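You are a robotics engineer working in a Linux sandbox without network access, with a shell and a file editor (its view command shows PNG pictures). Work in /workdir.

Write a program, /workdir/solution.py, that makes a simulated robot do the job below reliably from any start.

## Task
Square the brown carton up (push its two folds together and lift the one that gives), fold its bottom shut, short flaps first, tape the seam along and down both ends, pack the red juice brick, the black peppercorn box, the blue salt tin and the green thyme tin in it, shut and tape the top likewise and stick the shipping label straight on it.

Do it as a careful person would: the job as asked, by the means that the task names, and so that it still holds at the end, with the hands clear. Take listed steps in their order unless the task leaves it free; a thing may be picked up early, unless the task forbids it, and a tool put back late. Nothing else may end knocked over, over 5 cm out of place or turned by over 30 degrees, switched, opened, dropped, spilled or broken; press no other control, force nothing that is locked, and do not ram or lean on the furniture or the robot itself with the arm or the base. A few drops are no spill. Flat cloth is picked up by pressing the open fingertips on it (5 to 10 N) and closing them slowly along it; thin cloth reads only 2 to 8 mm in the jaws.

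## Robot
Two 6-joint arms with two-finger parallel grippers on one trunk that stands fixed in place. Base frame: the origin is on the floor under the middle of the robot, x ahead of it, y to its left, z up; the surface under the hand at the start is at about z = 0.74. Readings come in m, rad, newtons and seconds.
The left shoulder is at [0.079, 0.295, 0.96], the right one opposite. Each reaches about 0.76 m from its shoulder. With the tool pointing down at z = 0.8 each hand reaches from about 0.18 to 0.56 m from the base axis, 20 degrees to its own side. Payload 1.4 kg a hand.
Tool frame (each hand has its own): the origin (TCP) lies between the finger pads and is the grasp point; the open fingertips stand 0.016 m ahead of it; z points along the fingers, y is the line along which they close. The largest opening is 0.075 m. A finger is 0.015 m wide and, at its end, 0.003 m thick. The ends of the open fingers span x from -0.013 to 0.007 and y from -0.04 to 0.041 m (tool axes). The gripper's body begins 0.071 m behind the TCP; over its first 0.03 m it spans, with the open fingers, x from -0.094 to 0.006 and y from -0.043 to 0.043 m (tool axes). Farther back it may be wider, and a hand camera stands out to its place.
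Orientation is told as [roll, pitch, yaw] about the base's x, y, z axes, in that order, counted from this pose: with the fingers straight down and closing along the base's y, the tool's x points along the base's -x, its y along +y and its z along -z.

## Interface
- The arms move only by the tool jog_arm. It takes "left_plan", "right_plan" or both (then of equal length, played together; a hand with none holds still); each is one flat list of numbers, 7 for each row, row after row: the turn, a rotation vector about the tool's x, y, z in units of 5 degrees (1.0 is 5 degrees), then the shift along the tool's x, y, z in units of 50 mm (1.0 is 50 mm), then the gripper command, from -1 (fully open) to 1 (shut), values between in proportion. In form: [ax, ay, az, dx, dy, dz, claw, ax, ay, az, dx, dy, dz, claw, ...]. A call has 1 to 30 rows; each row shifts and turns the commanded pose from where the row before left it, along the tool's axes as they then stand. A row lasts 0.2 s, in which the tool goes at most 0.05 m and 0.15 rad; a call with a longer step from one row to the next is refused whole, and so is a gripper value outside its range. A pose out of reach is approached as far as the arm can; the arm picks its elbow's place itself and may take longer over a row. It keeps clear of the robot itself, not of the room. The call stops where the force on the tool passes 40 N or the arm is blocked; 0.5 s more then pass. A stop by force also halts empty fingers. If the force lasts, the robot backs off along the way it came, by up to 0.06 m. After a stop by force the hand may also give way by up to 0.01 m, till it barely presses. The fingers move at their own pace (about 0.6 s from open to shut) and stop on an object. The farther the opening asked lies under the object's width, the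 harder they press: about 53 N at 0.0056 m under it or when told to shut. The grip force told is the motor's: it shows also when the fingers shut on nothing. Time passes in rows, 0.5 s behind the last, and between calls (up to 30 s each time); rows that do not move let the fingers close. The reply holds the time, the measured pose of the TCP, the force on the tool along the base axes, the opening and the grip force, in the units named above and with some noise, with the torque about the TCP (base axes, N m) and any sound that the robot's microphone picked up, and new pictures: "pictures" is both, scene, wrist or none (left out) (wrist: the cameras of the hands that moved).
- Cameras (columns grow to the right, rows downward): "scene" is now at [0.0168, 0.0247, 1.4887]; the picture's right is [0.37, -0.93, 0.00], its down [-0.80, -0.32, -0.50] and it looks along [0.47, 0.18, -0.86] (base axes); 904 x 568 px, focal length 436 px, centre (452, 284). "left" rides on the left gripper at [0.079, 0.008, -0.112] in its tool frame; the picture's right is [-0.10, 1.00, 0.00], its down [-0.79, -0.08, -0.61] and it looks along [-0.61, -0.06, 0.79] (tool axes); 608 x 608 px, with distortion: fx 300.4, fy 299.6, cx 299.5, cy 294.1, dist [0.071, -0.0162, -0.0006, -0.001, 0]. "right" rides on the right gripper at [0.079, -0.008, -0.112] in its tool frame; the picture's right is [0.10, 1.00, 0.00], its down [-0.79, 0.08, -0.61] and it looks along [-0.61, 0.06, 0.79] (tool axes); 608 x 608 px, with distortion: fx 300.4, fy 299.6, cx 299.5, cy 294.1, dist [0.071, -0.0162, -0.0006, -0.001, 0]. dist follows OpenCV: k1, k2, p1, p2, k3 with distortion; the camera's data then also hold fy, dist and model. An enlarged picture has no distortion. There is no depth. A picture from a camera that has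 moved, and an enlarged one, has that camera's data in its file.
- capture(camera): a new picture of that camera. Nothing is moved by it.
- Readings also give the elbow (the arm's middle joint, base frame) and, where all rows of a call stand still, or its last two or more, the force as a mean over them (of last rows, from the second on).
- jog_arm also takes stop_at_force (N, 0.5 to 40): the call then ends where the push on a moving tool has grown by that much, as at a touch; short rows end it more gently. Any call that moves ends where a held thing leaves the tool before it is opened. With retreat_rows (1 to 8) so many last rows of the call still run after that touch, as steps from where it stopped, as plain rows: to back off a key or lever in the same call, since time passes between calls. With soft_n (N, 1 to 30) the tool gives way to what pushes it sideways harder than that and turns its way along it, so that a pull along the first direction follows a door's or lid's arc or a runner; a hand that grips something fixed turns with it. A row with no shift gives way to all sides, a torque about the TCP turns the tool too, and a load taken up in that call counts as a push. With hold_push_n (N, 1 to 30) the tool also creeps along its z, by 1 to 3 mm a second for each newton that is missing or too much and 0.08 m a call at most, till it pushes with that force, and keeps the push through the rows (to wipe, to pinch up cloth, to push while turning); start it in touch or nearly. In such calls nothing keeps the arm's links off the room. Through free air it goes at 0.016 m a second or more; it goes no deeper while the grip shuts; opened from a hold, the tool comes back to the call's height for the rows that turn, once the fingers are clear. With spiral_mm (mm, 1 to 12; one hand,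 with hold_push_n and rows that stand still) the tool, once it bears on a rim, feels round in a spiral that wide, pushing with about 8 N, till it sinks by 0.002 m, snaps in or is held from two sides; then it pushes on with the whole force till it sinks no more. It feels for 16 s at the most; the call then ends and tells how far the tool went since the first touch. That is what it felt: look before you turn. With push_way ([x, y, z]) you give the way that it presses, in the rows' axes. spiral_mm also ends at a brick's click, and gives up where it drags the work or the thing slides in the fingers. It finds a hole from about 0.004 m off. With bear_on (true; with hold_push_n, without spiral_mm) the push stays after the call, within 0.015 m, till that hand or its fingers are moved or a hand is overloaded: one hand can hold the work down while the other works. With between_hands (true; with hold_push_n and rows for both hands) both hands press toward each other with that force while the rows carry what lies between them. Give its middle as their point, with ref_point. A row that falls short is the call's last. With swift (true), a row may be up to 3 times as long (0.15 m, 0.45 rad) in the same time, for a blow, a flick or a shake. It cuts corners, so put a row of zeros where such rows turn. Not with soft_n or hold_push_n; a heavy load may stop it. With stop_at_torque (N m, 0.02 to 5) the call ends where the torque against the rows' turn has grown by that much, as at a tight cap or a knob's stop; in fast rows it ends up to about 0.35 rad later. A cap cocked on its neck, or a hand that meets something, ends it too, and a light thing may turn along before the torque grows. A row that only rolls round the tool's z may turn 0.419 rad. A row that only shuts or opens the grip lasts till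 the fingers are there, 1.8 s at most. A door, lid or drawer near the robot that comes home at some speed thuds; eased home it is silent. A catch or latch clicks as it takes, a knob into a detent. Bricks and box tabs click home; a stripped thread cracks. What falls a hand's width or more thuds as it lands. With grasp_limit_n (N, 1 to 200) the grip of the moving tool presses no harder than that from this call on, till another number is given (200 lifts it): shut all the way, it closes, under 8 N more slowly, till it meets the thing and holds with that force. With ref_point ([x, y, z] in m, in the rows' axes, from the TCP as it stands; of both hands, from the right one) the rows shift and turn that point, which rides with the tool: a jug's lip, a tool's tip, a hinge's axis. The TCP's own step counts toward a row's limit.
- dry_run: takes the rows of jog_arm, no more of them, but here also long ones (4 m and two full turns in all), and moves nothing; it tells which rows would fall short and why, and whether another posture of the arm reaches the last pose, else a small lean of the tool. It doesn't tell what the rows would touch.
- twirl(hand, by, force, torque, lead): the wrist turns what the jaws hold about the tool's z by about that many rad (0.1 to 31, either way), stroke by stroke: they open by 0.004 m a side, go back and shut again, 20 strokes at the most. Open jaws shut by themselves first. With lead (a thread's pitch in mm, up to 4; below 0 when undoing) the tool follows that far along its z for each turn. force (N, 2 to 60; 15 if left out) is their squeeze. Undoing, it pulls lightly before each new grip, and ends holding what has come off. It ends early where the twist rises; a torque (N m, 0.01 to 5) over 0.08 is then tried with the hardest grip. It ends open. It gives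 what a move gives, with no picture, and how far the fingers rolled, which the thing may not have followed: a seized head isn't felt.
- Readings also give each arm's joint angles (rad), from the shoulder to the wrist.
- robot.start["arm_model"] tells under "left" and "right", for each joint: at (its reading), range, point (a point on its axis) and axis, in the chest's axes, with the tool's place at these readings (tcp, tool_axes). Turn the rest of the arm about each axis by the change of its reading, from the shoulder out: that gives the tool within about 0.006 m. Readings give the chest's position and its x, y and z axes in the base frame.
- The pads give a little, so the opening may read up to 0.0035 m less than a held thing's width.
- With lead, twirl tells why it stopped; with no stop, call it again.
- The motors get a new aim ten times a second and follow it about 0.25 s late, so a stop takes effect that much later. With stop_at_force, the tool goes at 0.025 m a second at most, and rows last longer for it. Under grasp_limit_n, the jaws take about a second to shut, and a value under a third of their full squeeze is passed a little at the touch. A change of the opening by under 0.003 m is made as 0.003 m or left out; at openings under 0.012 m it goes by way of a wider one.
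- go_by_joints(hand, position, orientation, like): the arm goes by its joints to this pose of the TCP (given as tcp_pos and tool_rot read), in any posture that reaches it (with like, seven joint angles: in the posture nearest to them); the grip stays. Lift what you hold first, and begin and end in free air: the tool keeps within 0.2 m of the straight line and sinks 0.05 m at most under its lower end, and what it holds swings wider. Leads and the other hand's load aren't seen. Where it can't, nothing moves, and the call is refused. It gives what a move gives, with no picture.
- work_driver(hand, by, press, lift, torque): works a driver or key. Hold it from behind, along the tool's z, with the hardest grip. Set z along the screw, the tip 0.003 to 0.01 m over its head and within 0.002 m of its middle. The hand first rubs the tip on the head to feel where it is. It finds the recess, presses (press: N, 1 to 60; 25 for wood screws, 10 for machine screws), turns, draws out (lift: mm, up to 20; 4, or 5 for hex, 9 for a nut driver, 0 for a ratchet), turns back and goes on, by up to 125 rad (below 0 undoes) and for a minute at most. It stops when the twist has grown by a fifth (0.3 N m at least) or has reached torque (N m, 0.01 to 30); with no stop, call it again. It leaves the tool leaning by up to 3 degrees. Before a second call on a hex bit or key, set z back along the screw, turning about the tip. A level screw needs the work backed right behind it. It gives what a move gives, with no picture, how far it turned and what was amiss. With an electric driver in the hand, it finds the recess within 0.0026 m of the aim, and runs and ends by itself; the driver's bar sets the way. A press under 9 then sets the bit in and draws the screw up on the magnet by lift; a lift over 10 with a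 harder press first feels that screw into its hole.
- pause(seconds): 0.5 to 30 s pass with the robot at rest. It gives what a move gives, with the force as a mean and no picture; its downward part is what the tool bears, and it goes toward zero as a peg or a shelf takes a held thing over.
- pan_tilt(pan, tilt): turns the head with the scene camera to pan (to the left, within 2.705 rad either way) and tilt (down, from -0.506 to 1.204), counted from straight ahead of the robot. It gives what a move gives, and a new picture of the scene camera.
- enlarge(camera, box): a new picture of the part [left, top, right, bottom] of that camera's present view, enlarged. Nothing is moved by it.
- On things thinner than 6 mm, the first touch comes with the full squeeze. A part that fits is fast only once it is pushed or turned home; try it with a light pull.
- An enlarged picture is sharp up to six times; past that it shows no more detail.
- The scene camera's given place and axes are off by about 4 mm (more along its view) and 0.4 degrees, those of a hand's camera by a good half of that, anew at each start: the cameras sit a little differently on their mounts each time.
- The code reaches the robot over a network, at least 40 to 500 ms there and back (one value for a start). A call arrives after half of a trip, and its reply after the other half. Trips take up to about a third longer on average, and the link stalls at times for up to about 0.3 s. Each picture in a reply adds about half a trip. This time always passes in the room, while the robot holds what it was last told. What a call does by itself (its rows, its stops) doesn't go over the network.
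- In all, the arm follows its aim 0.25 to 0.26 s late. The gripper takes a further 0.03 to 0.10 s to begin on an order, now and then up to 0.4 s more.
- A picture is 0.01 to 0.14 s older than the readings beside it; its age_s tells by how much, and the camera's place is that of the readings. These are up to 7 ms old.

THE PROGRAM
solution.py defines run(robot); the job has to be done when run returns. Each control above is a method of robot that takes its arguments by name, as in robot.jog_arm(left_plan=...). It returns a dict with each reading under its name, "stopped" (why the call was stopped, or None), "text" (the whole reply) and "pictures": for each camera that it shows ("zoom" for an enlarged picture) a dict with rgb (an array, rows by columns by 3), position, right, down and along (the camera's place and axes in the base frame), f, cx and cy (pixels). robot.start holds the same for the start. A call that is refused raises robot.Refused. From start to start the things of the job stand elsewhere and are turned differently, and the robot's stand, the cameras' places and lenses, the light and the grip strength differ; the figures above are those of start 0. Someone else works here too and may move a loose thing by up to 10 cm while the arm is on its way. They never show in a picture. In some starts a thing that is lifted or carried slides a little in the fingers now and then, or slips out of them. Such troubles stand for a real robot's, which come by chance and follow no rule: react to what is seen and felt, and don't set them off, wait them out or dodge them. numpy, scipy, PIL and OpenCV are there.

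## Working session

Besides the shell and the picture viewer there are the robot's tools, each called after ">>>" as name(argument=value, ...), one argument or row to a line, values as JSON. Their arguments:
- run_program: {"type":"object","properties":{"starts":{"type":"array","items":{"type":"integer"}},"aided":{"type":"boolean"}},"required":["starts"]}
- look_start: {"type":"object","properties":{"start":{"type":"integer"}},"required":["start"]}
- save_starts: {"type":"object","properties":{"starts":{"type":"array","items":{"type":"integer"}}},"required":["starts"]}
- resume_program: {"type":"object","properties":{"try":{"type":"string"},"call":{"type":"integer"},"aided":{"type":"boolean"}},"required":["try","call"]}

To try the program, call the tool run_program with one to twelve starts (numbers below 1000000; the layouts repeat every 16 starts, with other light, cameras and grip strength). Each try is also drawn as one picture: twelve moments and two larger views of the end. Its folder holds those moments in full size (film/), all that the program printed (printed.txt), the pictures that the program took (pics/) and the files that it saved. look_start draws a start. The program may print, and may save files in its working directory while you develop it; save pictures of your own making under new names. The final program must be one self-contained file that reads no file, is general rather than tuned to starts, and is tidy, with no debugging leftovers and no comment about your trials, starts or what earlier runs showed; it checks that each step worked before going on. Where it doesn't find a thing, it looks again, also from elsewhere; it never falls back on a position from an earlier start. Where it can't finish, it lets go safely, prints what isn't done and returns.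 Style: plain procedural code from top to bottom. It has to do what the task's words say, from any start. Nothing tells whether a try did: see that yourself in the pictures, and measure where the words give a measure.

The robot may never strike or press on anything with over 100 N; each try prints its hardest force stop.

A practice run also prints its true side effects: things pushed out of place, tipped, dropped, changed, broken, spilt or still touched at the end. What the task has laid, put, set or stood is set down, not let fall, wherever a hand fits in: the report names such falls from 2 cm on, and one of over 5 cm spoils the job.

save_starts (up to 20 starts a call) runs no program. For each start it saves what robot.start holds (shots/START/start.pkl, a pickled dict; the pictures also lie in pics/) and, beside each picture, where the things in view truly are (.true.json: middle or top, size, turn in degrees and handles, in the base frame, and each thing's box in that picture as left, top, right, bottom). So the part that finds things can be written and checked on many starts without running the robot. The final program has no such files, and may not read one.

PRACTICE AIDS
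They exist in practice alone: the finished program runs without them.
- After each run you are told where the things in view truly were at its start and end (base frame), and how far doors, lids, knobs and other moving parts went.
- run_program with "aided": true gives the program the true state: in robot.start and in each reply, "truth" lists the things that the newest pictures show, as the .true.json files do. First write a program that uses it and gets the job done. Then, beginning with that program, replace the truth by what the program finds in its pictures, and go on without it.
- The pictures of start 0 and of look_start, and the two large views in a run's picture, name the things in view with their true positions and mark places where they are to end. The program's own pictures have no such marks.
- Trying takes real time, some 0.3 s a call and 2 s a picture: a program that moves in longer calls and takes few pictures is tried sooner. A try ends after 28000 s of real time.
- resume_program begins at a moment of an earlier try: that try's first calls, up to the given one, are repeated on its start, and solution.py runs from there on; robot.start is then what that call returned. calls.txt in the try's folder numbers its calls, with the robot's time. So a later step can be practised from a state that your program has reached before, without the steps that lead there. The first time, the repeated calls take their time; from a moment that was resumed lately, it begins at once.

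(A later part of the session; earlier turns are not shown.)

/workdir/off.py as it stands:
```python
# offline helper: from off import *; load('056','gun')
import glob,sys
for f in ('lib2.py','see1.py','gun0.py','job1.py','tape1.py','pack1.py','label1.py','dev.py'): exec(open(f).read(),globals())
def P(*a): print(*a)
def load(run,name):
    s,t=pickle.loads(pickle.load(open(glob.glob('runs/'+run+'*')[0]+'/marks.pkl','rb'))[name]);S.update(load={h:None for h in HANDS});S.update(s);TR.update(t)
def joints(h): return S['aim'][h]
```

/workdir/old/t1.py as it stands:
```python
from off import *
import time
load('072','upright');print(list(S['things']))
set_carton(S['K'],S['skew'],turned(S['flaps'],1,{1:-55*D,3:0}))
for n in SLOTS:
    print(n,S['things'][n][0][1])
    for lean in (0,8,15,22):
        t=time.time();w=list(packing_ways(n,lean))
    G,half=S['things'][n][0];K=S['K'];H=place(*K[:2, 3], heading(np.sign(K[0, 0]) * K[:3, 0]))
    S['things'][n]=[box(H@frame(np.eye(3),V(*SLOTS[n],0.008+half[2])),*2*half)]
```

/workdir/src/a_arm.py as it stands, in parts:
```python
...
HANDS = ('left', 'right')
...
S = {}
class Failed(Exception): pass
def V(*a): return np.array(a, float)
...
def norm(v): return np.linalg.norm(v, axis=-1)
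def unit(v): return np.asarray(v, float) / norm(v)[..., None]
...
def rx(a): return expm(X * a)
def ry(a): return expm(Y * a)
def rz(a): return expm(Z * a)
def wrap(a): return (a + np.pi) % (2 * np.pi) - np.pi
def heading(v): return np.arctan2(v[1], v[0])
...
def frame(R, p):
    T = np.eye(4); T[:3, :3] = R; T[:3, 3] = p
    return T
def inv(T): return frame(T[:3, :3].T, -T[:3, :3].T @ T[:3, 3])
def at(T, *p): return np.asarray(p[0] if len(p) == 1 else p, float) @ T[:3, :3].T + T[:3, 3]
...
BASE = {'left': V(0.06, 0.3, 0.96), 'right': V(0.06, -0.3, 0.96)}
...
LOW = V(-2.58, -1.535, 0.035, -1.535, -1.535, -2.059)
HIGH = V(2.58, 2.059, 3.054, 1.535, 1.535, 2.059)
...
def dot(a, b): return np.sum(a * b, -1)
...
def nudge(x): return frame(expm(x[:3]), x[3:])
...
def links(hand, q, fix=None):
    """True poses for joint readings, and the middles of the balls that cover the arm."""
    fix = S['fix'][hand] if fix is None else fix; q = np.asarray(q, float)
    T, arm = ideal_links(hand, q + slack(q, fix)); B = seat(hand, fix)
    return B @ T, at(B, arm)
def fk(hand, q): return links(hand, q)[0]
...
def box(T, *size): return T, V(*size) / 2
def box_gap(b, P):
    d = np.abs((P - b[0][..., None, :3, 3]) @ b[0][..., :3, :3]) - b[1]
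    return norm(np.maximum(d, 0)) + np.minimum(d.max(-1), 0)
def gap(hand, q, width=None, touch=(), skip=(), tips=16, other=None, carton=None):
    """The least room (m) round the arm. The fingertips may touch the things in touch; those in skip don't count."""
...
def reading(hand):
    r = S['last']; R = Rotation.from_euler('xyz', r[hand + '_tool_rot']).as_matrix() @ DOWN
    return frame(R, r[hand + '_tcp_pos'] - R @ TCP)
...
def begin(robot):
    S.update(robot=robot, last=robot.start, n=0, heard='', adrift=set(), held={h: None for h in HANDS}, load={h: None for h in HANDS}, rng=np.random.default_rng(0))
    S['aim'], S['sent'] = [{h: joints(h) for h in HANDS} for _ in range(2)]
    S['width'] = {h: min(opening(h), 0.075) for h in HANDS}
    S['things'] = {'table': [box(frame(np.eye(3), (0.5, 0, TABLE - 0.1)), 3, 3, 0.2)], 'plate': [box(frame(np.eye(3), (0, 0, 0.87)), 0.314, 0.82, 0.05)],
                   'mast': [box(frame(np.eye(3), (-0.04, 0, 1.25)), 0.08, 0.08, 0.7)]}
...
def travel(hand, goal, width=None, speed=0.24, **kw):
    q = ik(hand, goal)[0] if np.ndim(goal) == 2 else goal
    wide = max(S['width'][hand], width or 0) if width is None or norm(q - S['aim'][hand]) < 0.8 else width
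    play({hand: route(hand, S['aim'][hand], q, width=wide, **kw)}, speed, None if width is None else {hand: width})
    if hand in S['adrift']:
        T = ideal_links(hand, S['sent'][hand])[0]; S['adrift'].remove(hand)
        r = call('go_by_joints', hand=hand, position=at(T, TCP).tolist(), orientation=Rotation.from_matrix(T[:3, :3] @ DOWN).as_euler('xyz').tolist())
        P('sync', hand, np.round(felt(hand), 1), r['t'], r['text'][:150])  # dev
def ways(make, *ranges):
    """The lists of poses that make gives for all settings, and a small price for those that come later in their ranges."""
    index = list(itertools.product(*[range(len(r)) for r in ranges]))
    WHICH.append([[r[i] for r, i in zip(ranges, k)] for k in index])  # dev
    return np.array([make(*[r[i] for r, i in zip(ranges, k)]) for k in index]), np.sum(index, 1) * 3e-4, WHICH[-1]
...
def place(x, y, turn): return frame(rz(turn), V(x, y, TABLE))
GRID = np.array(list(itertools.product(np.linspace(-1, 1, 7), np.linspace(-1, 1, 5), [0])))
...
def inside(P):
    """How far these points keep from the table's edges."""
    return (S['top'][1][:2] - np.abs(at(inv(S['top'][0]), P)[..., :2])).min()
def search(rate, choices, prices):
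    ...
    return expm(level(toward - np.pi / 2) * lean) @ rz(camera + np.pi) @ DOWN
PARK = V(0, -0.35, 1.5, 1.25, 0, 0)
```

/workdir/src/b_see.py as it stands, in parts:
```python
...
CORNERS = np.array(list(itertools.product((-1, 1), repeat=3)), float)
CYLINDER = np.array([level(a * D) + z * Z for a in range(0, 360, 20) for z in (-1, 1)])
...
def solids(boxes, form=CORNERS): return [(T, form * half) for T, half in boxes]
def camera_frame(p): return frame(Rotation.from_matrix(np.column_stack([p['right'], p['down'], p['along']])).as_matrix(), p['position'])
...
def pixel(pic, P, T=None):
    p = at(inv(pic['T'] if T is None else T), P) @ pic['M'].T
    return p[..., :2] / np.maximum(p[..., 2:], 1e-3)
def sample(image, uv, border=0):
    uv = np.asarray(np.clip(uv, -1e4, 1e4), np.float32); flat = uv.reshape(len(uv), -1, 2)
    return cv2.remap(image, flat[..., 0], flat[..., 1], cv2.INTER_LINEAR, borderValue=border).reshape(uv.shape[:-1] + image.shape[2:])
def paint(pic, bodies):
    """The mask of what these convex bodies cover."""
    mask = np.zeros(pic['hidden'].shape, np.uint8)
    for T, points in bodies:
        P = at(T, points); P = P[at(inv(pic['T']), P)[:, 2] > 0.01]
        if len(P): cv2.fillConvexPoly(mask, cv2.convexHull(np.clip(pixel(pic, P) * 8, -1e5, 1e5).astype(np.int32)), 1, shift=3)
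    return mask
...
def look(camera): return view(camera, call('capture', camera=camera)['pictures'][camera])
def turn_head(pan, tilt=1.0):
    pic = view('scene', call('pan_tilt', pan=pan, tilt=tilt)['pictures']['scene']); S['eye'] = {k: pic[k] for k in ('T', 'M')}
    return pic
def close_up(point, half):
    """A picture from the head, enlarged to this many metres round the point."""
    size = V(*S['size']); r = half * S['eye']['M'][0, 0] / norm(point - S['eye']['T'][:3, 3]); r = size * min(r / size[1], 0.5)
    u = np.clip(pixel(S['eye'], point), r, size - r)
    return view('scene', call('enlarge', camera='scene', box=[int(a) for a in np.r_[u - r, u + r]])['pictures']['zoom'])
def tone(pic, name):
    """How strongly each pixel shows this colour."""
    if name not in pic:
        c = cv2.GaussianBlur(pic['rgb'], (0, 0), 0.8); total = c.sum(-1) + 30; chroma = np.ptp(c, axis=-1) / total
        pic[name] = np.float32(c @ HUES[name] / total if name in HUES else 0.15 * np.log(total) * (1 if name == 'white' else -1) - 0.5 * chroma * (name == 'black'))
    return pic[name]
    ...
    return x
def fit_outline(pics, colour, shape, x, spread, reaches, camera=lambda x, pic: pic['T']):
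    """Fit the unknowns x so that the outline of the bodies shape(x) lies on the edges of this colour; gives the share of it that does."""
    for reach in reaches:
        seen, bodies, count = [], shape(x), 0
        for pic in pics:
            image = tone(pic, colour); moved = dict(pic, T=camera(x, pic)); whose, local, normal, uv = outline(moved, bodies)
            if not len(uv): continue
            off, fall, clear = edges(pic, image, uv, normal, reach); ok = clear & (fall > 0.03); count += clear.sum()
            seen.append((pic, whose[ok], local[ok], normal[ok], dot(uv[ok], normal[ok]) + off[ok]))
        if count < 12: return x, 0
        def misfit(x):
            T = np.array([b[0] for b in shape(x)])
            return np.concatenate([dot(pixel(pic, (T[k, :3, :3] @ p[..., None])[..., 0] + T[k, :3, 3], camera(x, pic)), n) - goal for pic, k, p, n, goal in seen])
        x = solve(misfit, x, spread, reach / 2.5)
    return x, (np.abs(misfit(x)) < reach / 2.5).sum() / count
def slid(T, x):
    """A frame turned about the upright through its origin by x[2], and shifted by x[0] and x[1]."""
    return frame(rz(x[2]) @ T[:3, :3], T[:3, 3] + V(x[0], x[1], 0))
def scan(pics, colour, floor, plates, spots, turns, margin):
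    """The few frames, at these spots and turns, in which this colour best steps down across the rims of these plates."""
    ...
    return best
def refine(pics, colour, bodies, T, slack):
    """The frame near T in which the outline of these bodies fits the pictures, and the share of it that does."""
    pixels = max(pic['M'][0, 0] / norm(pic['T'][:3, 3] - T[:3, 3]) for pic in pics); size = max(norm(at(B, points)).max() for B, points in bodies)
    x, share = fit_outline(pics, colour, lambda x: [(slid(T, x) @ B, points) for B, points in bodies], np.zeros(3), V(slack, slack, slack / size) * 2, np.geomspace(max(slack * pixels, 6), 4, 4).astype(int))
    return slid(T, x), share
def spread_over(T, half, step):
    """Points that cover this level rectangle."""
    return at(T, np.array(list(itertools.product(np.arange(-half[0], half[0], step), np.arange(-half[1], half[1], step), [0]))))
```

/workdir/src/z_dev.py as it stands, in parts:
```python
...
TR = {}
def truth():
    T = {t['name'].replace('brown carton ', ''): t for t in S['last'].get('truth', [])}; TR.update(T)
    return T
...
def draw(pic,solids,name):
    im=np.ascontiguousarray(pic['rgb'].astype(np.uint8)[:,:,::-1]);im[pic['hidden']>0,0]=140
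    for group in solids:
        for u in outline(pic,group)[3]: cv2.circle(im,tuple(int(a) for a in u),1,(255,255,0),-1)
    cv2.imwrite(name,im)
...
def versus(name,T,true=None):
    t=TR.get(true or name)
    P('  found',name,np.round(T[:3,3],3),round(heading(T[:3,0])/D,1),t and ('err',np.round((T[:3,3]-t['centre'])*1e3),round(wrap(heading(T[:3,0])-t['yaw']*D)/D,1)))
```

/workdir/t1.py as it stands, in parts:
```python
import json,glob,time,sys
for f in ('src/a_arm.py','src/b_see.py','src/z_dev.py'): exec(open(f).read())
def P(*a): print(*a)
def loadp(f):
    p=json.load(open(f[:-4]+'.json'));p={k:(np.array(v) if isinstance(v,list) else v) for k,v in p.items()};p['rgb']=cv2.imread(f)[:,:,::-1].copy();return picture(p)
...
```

View /workdir/v/a.png

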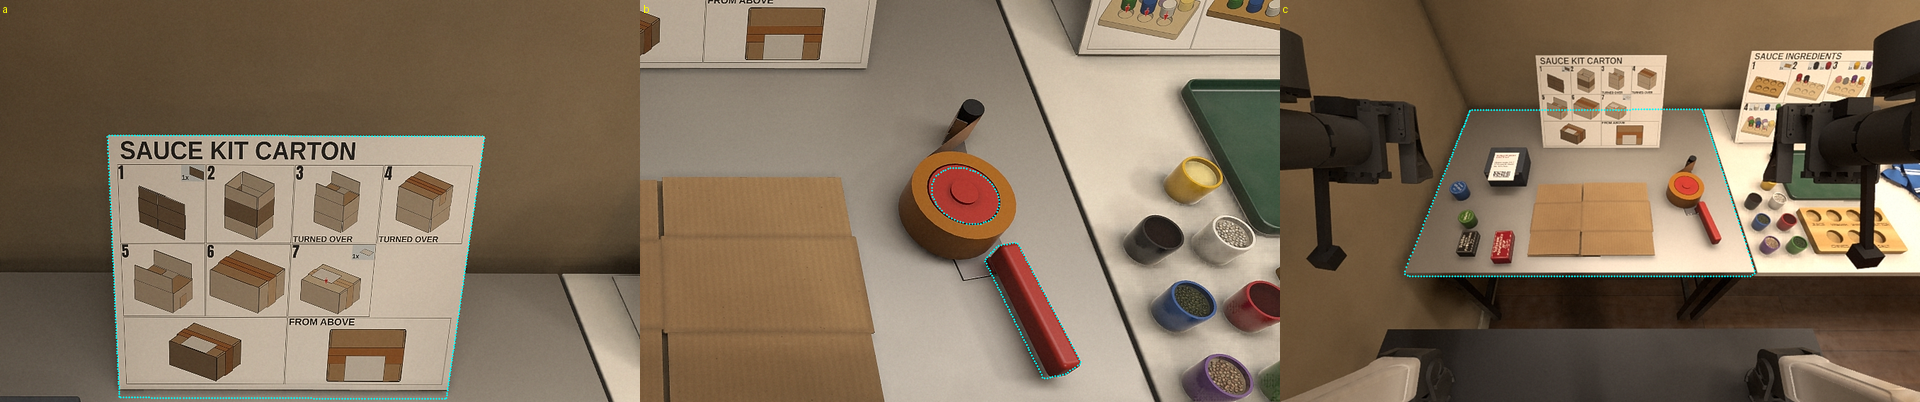

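```bash
cd /workdir; cat > src/c_find.py <<'EOF'
# ---- the things, and where they are
LENGTH, WIDTH, HEIGHT, FLAP, BOARD = 0.21, 0.15, 0.106, 0.0755, 0.0035
LABEL = V(0.114, 0.076)
ITEMS = {'red juice brick': V(0.085, 0.048, 0.036), 'black peppercorn box': V(0.068, 0.044, 0.03), 'blue salt tin': V(0.052, 0.052, 0.04), 'green thyme tin': V(0.046, 0.046, 0.038)}
def offset(*p): return frame(np.eye(3), p)
def panels(K, skew=np.pi / 2, flaps=np.zeros((2, 4))):
    """The carton's boards as boxes: 4 walls (front, left, back, right), their bottom flaps, their top flaps."""
    d = V(-np.cos(skew), np.sin(skew), 0) * WIDTH / 2
    ring = [-X * LENGTH / 2 - d, X * LENGTH / 2 - d, X * LENGTH / 2 + d, -X * LENGTH / 2 + d]
    walls, lids = [], [[], []]
    for i in range(4):
        p, q = ring[i], ring[(i + 1) % 4]; u = unit(q - p); out = V(u[1], -u[0], 0); mid = (p + q + out * BOARD) / 2; h = HEIGHT / 2 - 0.004 * (i % 2)
        walls.append(box(K @ frame(np.transpose([u, Z, out]), mid), norm(q - p), 2 * h, BOARD))
        for end, up in enumerate((-1, 1)):
            c, s = np.cos(flaps[end][i]), np.sin(flaps[end][i]); v = c * up * Z - s * out
            lids[end].append(box(K @ frame(np.transpose([u, v, c * up * out + s * Z]), mid + up * h * Z + v * FLAP / 2), norm(q - p) - 0.006, FLAP, BOARD))
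    return walls + lids[0] + lids[1]
def lying(C, skew):
    """The frame of the carton lying on its front wall. C is that wall's frame: x toward the top flaps, y toward the left fold."""
    R = C[:3, [1, 2, 0]]
    return frame(R, C[:3, 3] + BOARD * Z + R @ V(-np.cos(skew), np.sin(skew), 0) * WIDTH / 2)
def carton_boxes(): return panels(S['K'], S['skew'], S['flaps'])
def set_carton(K, skew, flaps):
    S.update(K=K, skew=skew, flaps=np.array(flaps, float)); S['things']['carton'] = carton_boxes()
TOP = box(offset(0, 0, -0.012), 0.7, 0.95, 0.024)
LEAFLET = box(frame(ry(-60 * D), (0.076, 0, 0.132)), 0.305, 0.42, 0.003)
DISC, HANDLE = box(offset(0.0345, 0.0075, 0.027), 0.073, 0.073, 0.001), box(offset(-0.089, -0.017, 0), 0.127, 0.021, 0.032)
SHEET = box(offset(0, -WIDTH / 2, 0.005), HEIGHT + 2 * FLAP, LENGTH + WIDTH, 0.01)
# For each kind: its colour and that colour's floor, its height, its plates to scan for, its bodies, the turns to try, its obstacles.
KINDS = {'table': ('grey', -9, 0, [TOP], solids([TOP]), np.arange(-80, 81, 4), [box(offset(0, 0, -0.1), 4, 4, 0.2), box(offset(0, 0.625, 0), 4, 0.3, 4), box(offset(0.5, 0, 0), 0.3, 4, 4), box(offset(0, -0.99, 0), 0.7, 1, 0.1)]),
         'leaflet': ('white', -9, 0, [LEAFLET], solids([LEAFLET]), np.arange(-30, 31, 5), [LEAFLET, box(offset(0.14, 0, 0.08), 0.1, 0.42, 0.16)]),
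         'label': ('white', -9, 0.075, [box(np.eye(4), *LABEL, 0)], solids([box(np.eye(4), *LABEL, 0.0005)]), np.arange(-60, 61, 8), [box(offset(0.026, 0, -0.0375), 0.118, 0.12, 0.075), box(offset(-0.045, 0, 0), 0.024, 0.1, 0.004)]),
         'gun': ('red', 0.2, 0.029, [DISC, HANDLE], solids([DISC], CYLINDER) + solids([HANDLE]), np.arange(0, 360, 6),
                 [box(offset(0.0345, 0.0075, 0), 0.11, 0.11, 0.058), box(offset(0.12, -0.03, 0), 0.07, 0.065, 0.058), box(offset(-0.09, -0.017, 0), 0.13, 0.024, 0.034)]),
         'carton': ('brown', -9, 0, [SHEET], solids(panels(lying(np.eye(4), 2 * D), 2 * D)), np.arange(-90, 90, 4), [SHEET])}
def item_kinds(name):
    """The ways in which an item can rest on the table, the upright one first."""
    colour, size = name.split()[0], ITEMS[name]; floor = {'red': 0.2, 'black': -9}.get(colour, 0.03); round_ = name.endswith('tin')
    for R in (np.eye(3), rx(90 * D), ry(90 * D))[:3 - round_]:
        whole = box(np.eye(4), *np.abs(R @ size)); turns = [0] if round_ and R[2, 2] > 0.5 else np.arange(0, 180, 15)
        yield colour, floor, whole[1][2], [whole], solids([box(frame(R, 0 * Z), *size)], CYLINDER if round_ else CORNERS), np.array(turns), [whole]
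def set_thing(name, T, kind=None):
    S['at'][name] = T; S['kind'][name] = kind = kind or S['kind'][name]; S['things'][name] = [(T @ B, half) for B, half in kind[6]]
def slots_show(pics, C):
    """How dark the slots between the flat carton's flaps are, if it lies in this frame."""
    lines = at(C, np.array([[(x * side, LENGTH / 2 - WIDTH + y, 0.012) for y in np.arange(-0.012, 0.0121, 0.001)] for x in np.arange(0.065, 0.12, 0.005) for side in (1, -1)]))
    light = np.vstack([sample(np.where(pic['hidden'], np.nan, tone(pic, 'white')), pixel(pic, lines), np.nan) for pic in pics])
    return np.nansum(np.median(light, 1) - light.min(1)) / max(np.isfinite(light).all(1).sum(), 1)
def find(name, pics):
    """Search these pictures for a thing on the table: its frame, the share of its outline that is seen to fit, and its kind."""
    best = None, 0, None
    for kind in item_kinds(name) if name in ITEMS else [KINDS[name]]:
        colour, floor, height, plates, bodies, turns, _ = kind; margin = np.clip(max(half[1] for _, half in plates) / 8, 0.011, 0.035)
        T, half = (place(0.45, -0.15, 0), V(0.45, 0.55)) if name == 'table' else (S['at']['table'], TOP[1])
        for G in scan(pics, colour, floor, plates, spread_over(T, half, margin) + height * Z, turns * D + heading(T[:3, 0]), margin):
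            for G in [G, G @ frame(rz(np.pi), -WIDTH * Y)] if name == 'carton' else [G]:
                G, share = refine(pics, colour, floor, bodies, G, 1.3 * margin)
                if name == 'carton' and slots_show(pics, G) < slots_show(pics, G @ frame(rz(np.pi), -WIDTH * Y)): continue
                if share > best[1] + 0.1: best = G, share, kind
        if best[1] > 0.8: break
    return best
def views(hand, point, near, far, count=100000):
    """Free postures in which the hand's camera sees this point from between these distances."""
    Q = S['rng'].uniform(LOW + V(0.5, 0.7, 0.6, 0.1, 0.15, 0.1), HIGH - V(0.9, 0.6, 0.3, 0.1, 0.15, 0.1), (count, 6))
    T = fk(hand, Q) @ S['mount'][hand]; v = point - T[:, :3, 3]; d = norm(v); v = unit(v)
    ok = (d > near) & (d < far) & (dot(v, T[:, :3, 2]) > np.cos(22 * D)) & (v[:, 2] < -0.55) & (dot(v, T[:, :3, 1]) < 0.1)
    ok &= np.min([box_gap(S['things']['plate'][0], point - v * d[:, None] * t) for t in np.linspace(0.2, 1, 9)], 0) > 0.03; Q = Q[ok]
    return Q[gap(hand, Q) > 0.06]
def look_at(hand, point):
    """A picture of this point from a hand's camera, or none."""
    Q = views(hand, point, 0.25, 0.45)
    if not len(Q): return []
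    travel(hand, Q[(norm(Q - S['aim'][hand]) * 0.1 + (fk(hand, Q) @ S['mount'][hand])[:, 2, 2]).argmin()], 0.075, room=0.05)
    return [look(hand)]
def park(*hands):
    """Bring these hands, or both, out of the head's view of the table."""
    for hand in hands or HANDS:
        Q = np.array([(turn if hand == 'left' else -turn, back, 1.5, 1.25, 0, 0) for turn in (0.3, 0.15, 0, -0.15) for back in (-0.35, -0.55, -0.75)])
        q = Q[np.minimum(gap(hand, Q, skip=['arm']), 0.045).argmax()]
        if norm(q - S['aim'][hand]) > 0.05: travel(hand, q)
def hunt(name, pics=()):
    """Search for a thing in these pictures, then with the head turned, then with the hands' cameras over the table."""
    def pictures():
        yield list(pics) or [look('scene')]
        park(); more = [turn_head(S['pan'] + turn, 1.1) for turn in (0.6, -0.6)] + [turn_head(S['pan'])]; yield more
        for hand, x, y in (('right', -0.15, -0.3), ('left', -0.2, 0.3), ('right', -0.2, 0), ('left', 0.1, 0.3)):
            more = look_at(hand, at(S['at']['table'], x, y, 0)); park(hand); yield more
    for pics in pictures():
        T, share, kind = find(name, pics)
        P('  hunt', name, round(share, 2))  # dev
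        if share > SEEN.get(name, 0.6): return set_thing(name, T, kind)
        if name == 'table': break
    raise Failed('the %s is not to be seen' % name)
SEEN = {'table': 0.3, 'leaflet': 0.4}
def check(name, pics, slack=0.012):
    """Fit a thing near its last place; gives whether it is still there."""
    colour, floor, _, _, bodies, _, _ = S['kind'][name]; T, share = refine(pics, colour, floor, bodies, S['at'][name], slack)
    if share > 0.55: set_thing(name, T)
    versus('%s %.2f' % (name, share), T, {'gun': 'red tape gun', 'label': 'shipping label', 'carton': 'brown carton'}.get(name, name))  # dev
    draw(pics[0], [[(T @ B, p) for B, p in bodies]], 'fit_%03d_%s.jpg' % (S['n'], name.split()[0]))  # dev
    return share > 0.55
def locate(name):
    """Measure closely where a thing is, and search for it if it is not at its last place."""
    for _ in range(3):
        middle = np.mean([T[:3, 3] for T, _ in S['things'][name]], 0); half = max(norm(at(T, CORNERS * half) - middle).max() for T, half in S['things'][name])
        if check(name, [close_up(middle, half + 0.03)]): return
        for hand in sorted(HANDS, key=lambda hand: norm(middle - BASE[hand]))[:1]:
            pics = look_at(hand, middle); park(hand)
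            if pics and check(name, pics, 0.025): return
        hunt(name)
    raise Failed('the %s cannot be made out' % name)
def calibrate_head():
    """Learn how the head's camera sits on its mount, from pictures of the flat carton with the head turned several ways."""
    C = S['at']['carton']; middle = at(C, SHEET[0][:3, 3]); bodies = KINDS['carton'][4]; pics = []
    for turn, tilt in ((0.6, 1.0), (0, 0.75), (-0.6, 1.0), (0, 1.2)):
        turn_head(heading(middle) + turn, tilt); pics.append(close_up(middle, 0.2))
    spread = np.r_[[0.35 * D] * 3, 0.003, 0.003, 0.005, 0.02, 0.02, 0.1]
    x, share = fit_outline(pics, 'brown', -9, lambda x: [(slid(C, x[6:]) @ B, points) for B, points in bodies], np.zeros(9), spread, (24, 12, 6, 4, 4), lambda x, pic: pic['told'] @ nudge(x[:6]))
    if share > 0.5: S['head'] = x[:6]; set_thing('carton', slid(C, x[6:]))
    P('head', round(share, 2), np.round(x[:3] / D, 2), np.round(x[3:6] * 1e3, 1))  # dev
    turn_head(S['pan'])
    return share > 0.5
ARM_SPREAD = np.r_[V(1, 1, 1, 2.5, 2.5, 2.5) * D, [0.07] * 6, [0.6 * D] * 3, [0.006] * 3, [0.25 * D] * 3, [0.002] * 3]
def calibrate(hand, count=14):
    """Learn where the arm truly stands, from pictures of the flat carton that its camera takes in many postures."""
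    C = S['at']['carton']; bodies = [(C @ B, points) for B, points in KINDS['carton'][4]]; mount = S['mount'][hand]
    Q = views(hand, at(C, SHEET[0][:3, 3]), 0.27, 0.42, 300000); stops, pics = list(Q[:1]), []
    while len(stops) < min(count, len(Q)): stops.append(Q[np.min([norm((Q - q) * V(2, 2, 2, 1, 1, 0.7)) for q in stops], 0).argmax()])
    while stops:
        travel(hand, stops.pop(np.argmin([norm(q - S['aim'][hand]) for q in stops])), 0.075, room=0.05); pics.append(look(hand))
    park(hand)
    x, share = fit_outline(pics, 'brown', -9, lambda x: bodies, np.zeros(24), ARM_SPREAD, (40, 40, 24, 12, 6, 4), lambda x, pic: links(hand, pic['q'], x)[0] @ mount @ nudge(x[18:]))
    P('calibrated', hand, len(Q), round(share, 2), np.round(x[:6] / D, 1), np.round(x[6:12], 2), np.round(x[12:15] / D, 1), np.round(x[15:18] * 1e3))  # dev
    if share > 0.5: S['fix'][hand] = x
    return share > 0.5
def survey():
    """Find the table and all that is on it, and learn the cameras' and the arms' errors."""
    S['pan'] = 0; hunt('table', [turn_head(pan, 0.9) for pan in (0.5, -0.3)]); park()
    S['pan'] = np.clip(heading(S['at']['table'][:3, 0]) / 2, -0.4, 0.4); pics = [turn_head(S['pan'] + turn) for turn in (0.5, -0.5, 0)]
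    for name in ('table', 'leaflet', 'label', 'carton', *ITEMS, 'gun'): hunt(name, pics)
    for step in (calibrate_head, lambda: calibrate('left'), lambda: calibrate('right')):
        for attempt in range(3):
            before = S['at']['carton']; good = step(); locate('carton')
            if good and norm((S['at']['carton'] - before)[:3, 3]) < 0.02: break
        else: raise Failed('the cameras and arms do not agree')
    for name in ('label', *ITEMS, 'gun'): locate(name)
EOF
python - <<'EOF'
s=open('src/b_see.py').read()
s=s.replace("def fit_outline(pics, colour, shape,","def fit_outline(pics, colour, floor, shape,").replace("image = tone(pic, colour); moved","image = np.maximum(tone(pic, colour), floor); moved")
s=s.replace("def refine(pics, colour, bodies, T, slack)","def refine(pics, colour, floor, bodies, T, slack)").replace("fit_outline(pics, colour, lambda x: [(slid","fit_outline(pics, colour, floor, lambda x: [(slid")
open('src/b_see.py','w').write(s)
s=open('src/a_arm.py').read()
s=s.replace("load={h: None for h in HANDS}, rng=np.random.default_rng(0))","load={h: None for h in HANDS}, rng=np.random.default_rng(0), head=np.zeros(6), at={}, kind={})\n    S['mount'] = {h: inv(reading(h)) @ camera_frame(robot.start['pictures'][h]) for h in HANDS if h in robot.start['pictures']}; S['size'] = 904, 568")
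s=s.replace("""    return (S['top'][1][:2] - np.abs(at(inv(S['top'][0]), P)[..., :2])).min()""","""    return (TOP[1][:2] - np.abs(at(inv(S['at']['table']), P)[..., :2])).min()""")
s=s.replace("PARK = V(0, -0.35, 1.5, 1.25, 0, 0)\n","")
open('src/a_arm.py','w').write(s)
EOF
cat > t2.py <<'EOF'
from t1 import *
exec(open('src/c_find.py').read())
import t1
for f in ('src/a_arm.py','src/b_see.py','src/z_dev.py','src/c_find.py'): exec(open(f).read())
def P(*a): print(*a)
S.update(at={},kind={},things={})
for i in map(int,sys.argv[1:]):
    L=pickle.load(open(f'runs/007_start{i}/truth.pkl','rb'));TR.clear();TR.update({t['name']:t for l in L for t in l})
    pics=[loadp(f'runs/007_start{i}/pics/00{k}_scene.png') for k in (2,3,4)]
    for p in pics: p['hidden']|=paint(p,[(offset(0,0,0.87),GRID*V(0.161,0.414,0)+z*0.025*Z) for z in (-1,1)])
    out=[]
    for n in ('table','leaflet','label','carton',*ITEMS,'gun'):
        t=time.time();T,s,k=find(n,pics)
        if T is None: out.append(n+' none');continue
        set_thing(n,T,k);tr=TR.get({'gun': 'red tape gun', 'label': 'shipping label', 'carton': 'brown carton'}.get(n,n))
        out.append('%s %.2f %s'%(n.split()[0],s,'(%.3f %.3f %.0f)'%(*T[:2,3],heading(T[:3,0])/D) if not tr or n=='leaflet' else '[%d %d %d %.0f]'%(*(T[:3,3]-tr['centre'])*1e3,wrap(heading(T[:3,0])-tr['yaw']*D)/D)))
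    print(i,*out,'%.1fs'%(time.time()-t))
    draw(pics[1],[[(S['at'][n]@B,p) for B,p in S['kind'][n][4]] for n in S['at']],'v/f%d.png'%i)
EOF
time (python t2.py 0 1 2 3 4 5 > /tmp/o1 & python t2.py 6 7 8 9 10 11 > /tmp/o2; wait); cat /tmp/o1 /tmp/o2
```

```text
0 table 0.50 (0.578 -0.050 -0) leaflet 0.68 (0.675 -0.236 10) label 0.79 [-9 -2 0 89] carton 0.69 (0.441 -0.027 -34) red 0.38 [3 -2 0 -179] black 0.47 [103 -203 0 -34] blue 0.57 [-5 0 0 -137] green 0.46 [-9 -2 0 34] gun 0.49 [-7 0 0 1] 3.2s
1 table 0.12 (0.840 -0.422 -75) leaflet 0.13 (0.430 -0.231 -105) label 0.27 [-138 -799 0 42] carton 0.23 [77 -608 -2 -54] red 0.43 [138 -716 0 -2] black 0.41 [2 -752 0 -38] blue 0.15 [-158 -920 0 -57] green 0.15 [507 -894 4 -35] gun 0.65 [8 -4 0 2] 3.1s
2 table 0.53 (0.460 -0.372 -45) leaflet 0.11 (0.203 -0.211 -24) label 0.72 [8 4 0 90] carton 0.67 (0.376 -0.242 -76) red 0.41 [18 5 0 -180] black 0.62 [41 -169 7 15] blue 0.69 [10 2 0 -83] green 0.68 [9 2 0 -158] gun 0.59 (0.172 -0.555 -41) 3.1s
3 table 0.58 (0.592 -0.050 -0) leaflet 0.79 (0.694 -0.085 0) label 0.66 [5 -5 0 90] carton 0.81 [7 -5 -2 90] red 0.44 [98 -490 0 62] black 0.63 [243 -92 7 143] blue 0.73 [9 -2 0 144] green 0.73 [9 -2 0 91] gun 0.64 [7 -2 0 0] 3.1s
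4 table 0.47 (0.649 0.017 0) leaflet 0.64 (0.771 -0.094 -6) label 0.70 [14 9 0 90] carton 0.55 [14 7 -2 90] red 0.40 [13 6 0 -5] black 0.42 [236 -606 19 -124] blue 0.64 [14 9 0 93] green 0.54 [14 9 0 -91] gun 0.41 [14 7 0 6] 3.1s
5 table none leaflet 0.81 (0.669 -0.104 -1) label 0.77 [9 3 0 90] carton 0.82 (0.364 0.003 -1) red 0.38 [194 -542 0 -132] black 0.67 [110 -119 7 -104] blue 0.75 [11 4 0 -4] green thyme tin none gun 0.59 [8 3 0 2] 2.9s
6 table 0.49 (0.680 -0.106 -0) leaflet 0.92 (0.810 -0.005 0) label 1.00 [0 0 0 90] carton 1.00 [2 0 -2 90] red 0.34 [223 -542 0 69] black 0.55 [234 -42 7 87] blue 0.11 [-149 -888 0 129] green 0.63 [-85 -940 0 177] gun 0.58 (0.556 -0.282 13) 3.2s
7 table none leaflet 0.92 (0.661 -0.089 -1) label 0.92 [0 3 0 89] carton 1.00 (0.393 -0.003 3) red 0.42 [132 -677 0 -18] black 0.71 [37 -194 7 -77] blue 0.61 [7 6 0 142] green thyme tin none gun 0.71 [0 4 0 -0] 3.0s
8 table 0.13 (0.436 -0.392 41) leaflet 0.12 (0.361 -0.111 61) label 0.43 [2 28 0 180] carton 0.99 (0.255 -0.180 -45) red 0.38 [0 0 0 -3] black 0.66 [56 -330 7 -178] blue 0.86 [8 1 0 -68] green 0.88 [5 2 0 -175] gun 0.17 (0.384 -0.109 35) 3.0s
9 table none leaflet 0.17 (0.340 -0.113 44) label 0.43 [-1 3 0 99] carton 0.96 (0.252 -0.179 -44) red 0.40 [-5 -12 24 -172] black 0.73 [187 -189 7 -33] blue 0.47 [-8 5 0 9] green 0.78 [1 2 0 -85] gun 0.19 (0.487 0.041 19) 2.9s
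10 table none leaflet 0.84 (0.654 -0.106 -0) label 0.49 [233 -713 0 90] carton 0.80 (0.351 -0.001 -0) red 0.30 [146 -570 0 -7] black 0.48 [-62 -910 7 118] blue 0.14 [73 -852 0 -142] green 0.68 [-110 -962 0 -119] gun 0.62 [-3 -1 0 1] 3.0s
11 table 0.71 (0.585 0.002 -0) leaflet 0.83 (0.707 -0.057 0) label 0.96 [0 0 0 90] carton 0.84 [0 -2 -2 90] red 0.64 [0 -5 6 -179] black 0.62 [291 -178 7 -105] blue 0.65 [2 2 0 22] green 0.73 [0 0 0 33] gun 0.70 [1 -3 0 1] 3.0s
real	0m53.005s
user	1m42.960s
sys	0m0.363s
```

```bash
cd /workdir && ls && wc -l src/*.py
```

```text
b.sh
cal.pkl
dev.py
dv.py
gun0.py
job1.py
job1_old.py
l.sh
label1.py
last.sh
lib2.py
log.txt
m.sh
marks.pkl
mk.py
mock.py
mont.py
off.py
old
pack1.py
pics
q.sh
r.sh
runs
see1.py
shots
solution.py
src
start0
t1.py
t10.py
t2.py
tab.py
tape1.py
v
x16.py
x17.py
  287 src/a_arm.py
  130 src/b_see.py
  146 src/c_find.py
   45 src/z_dev.py
  608 total
```

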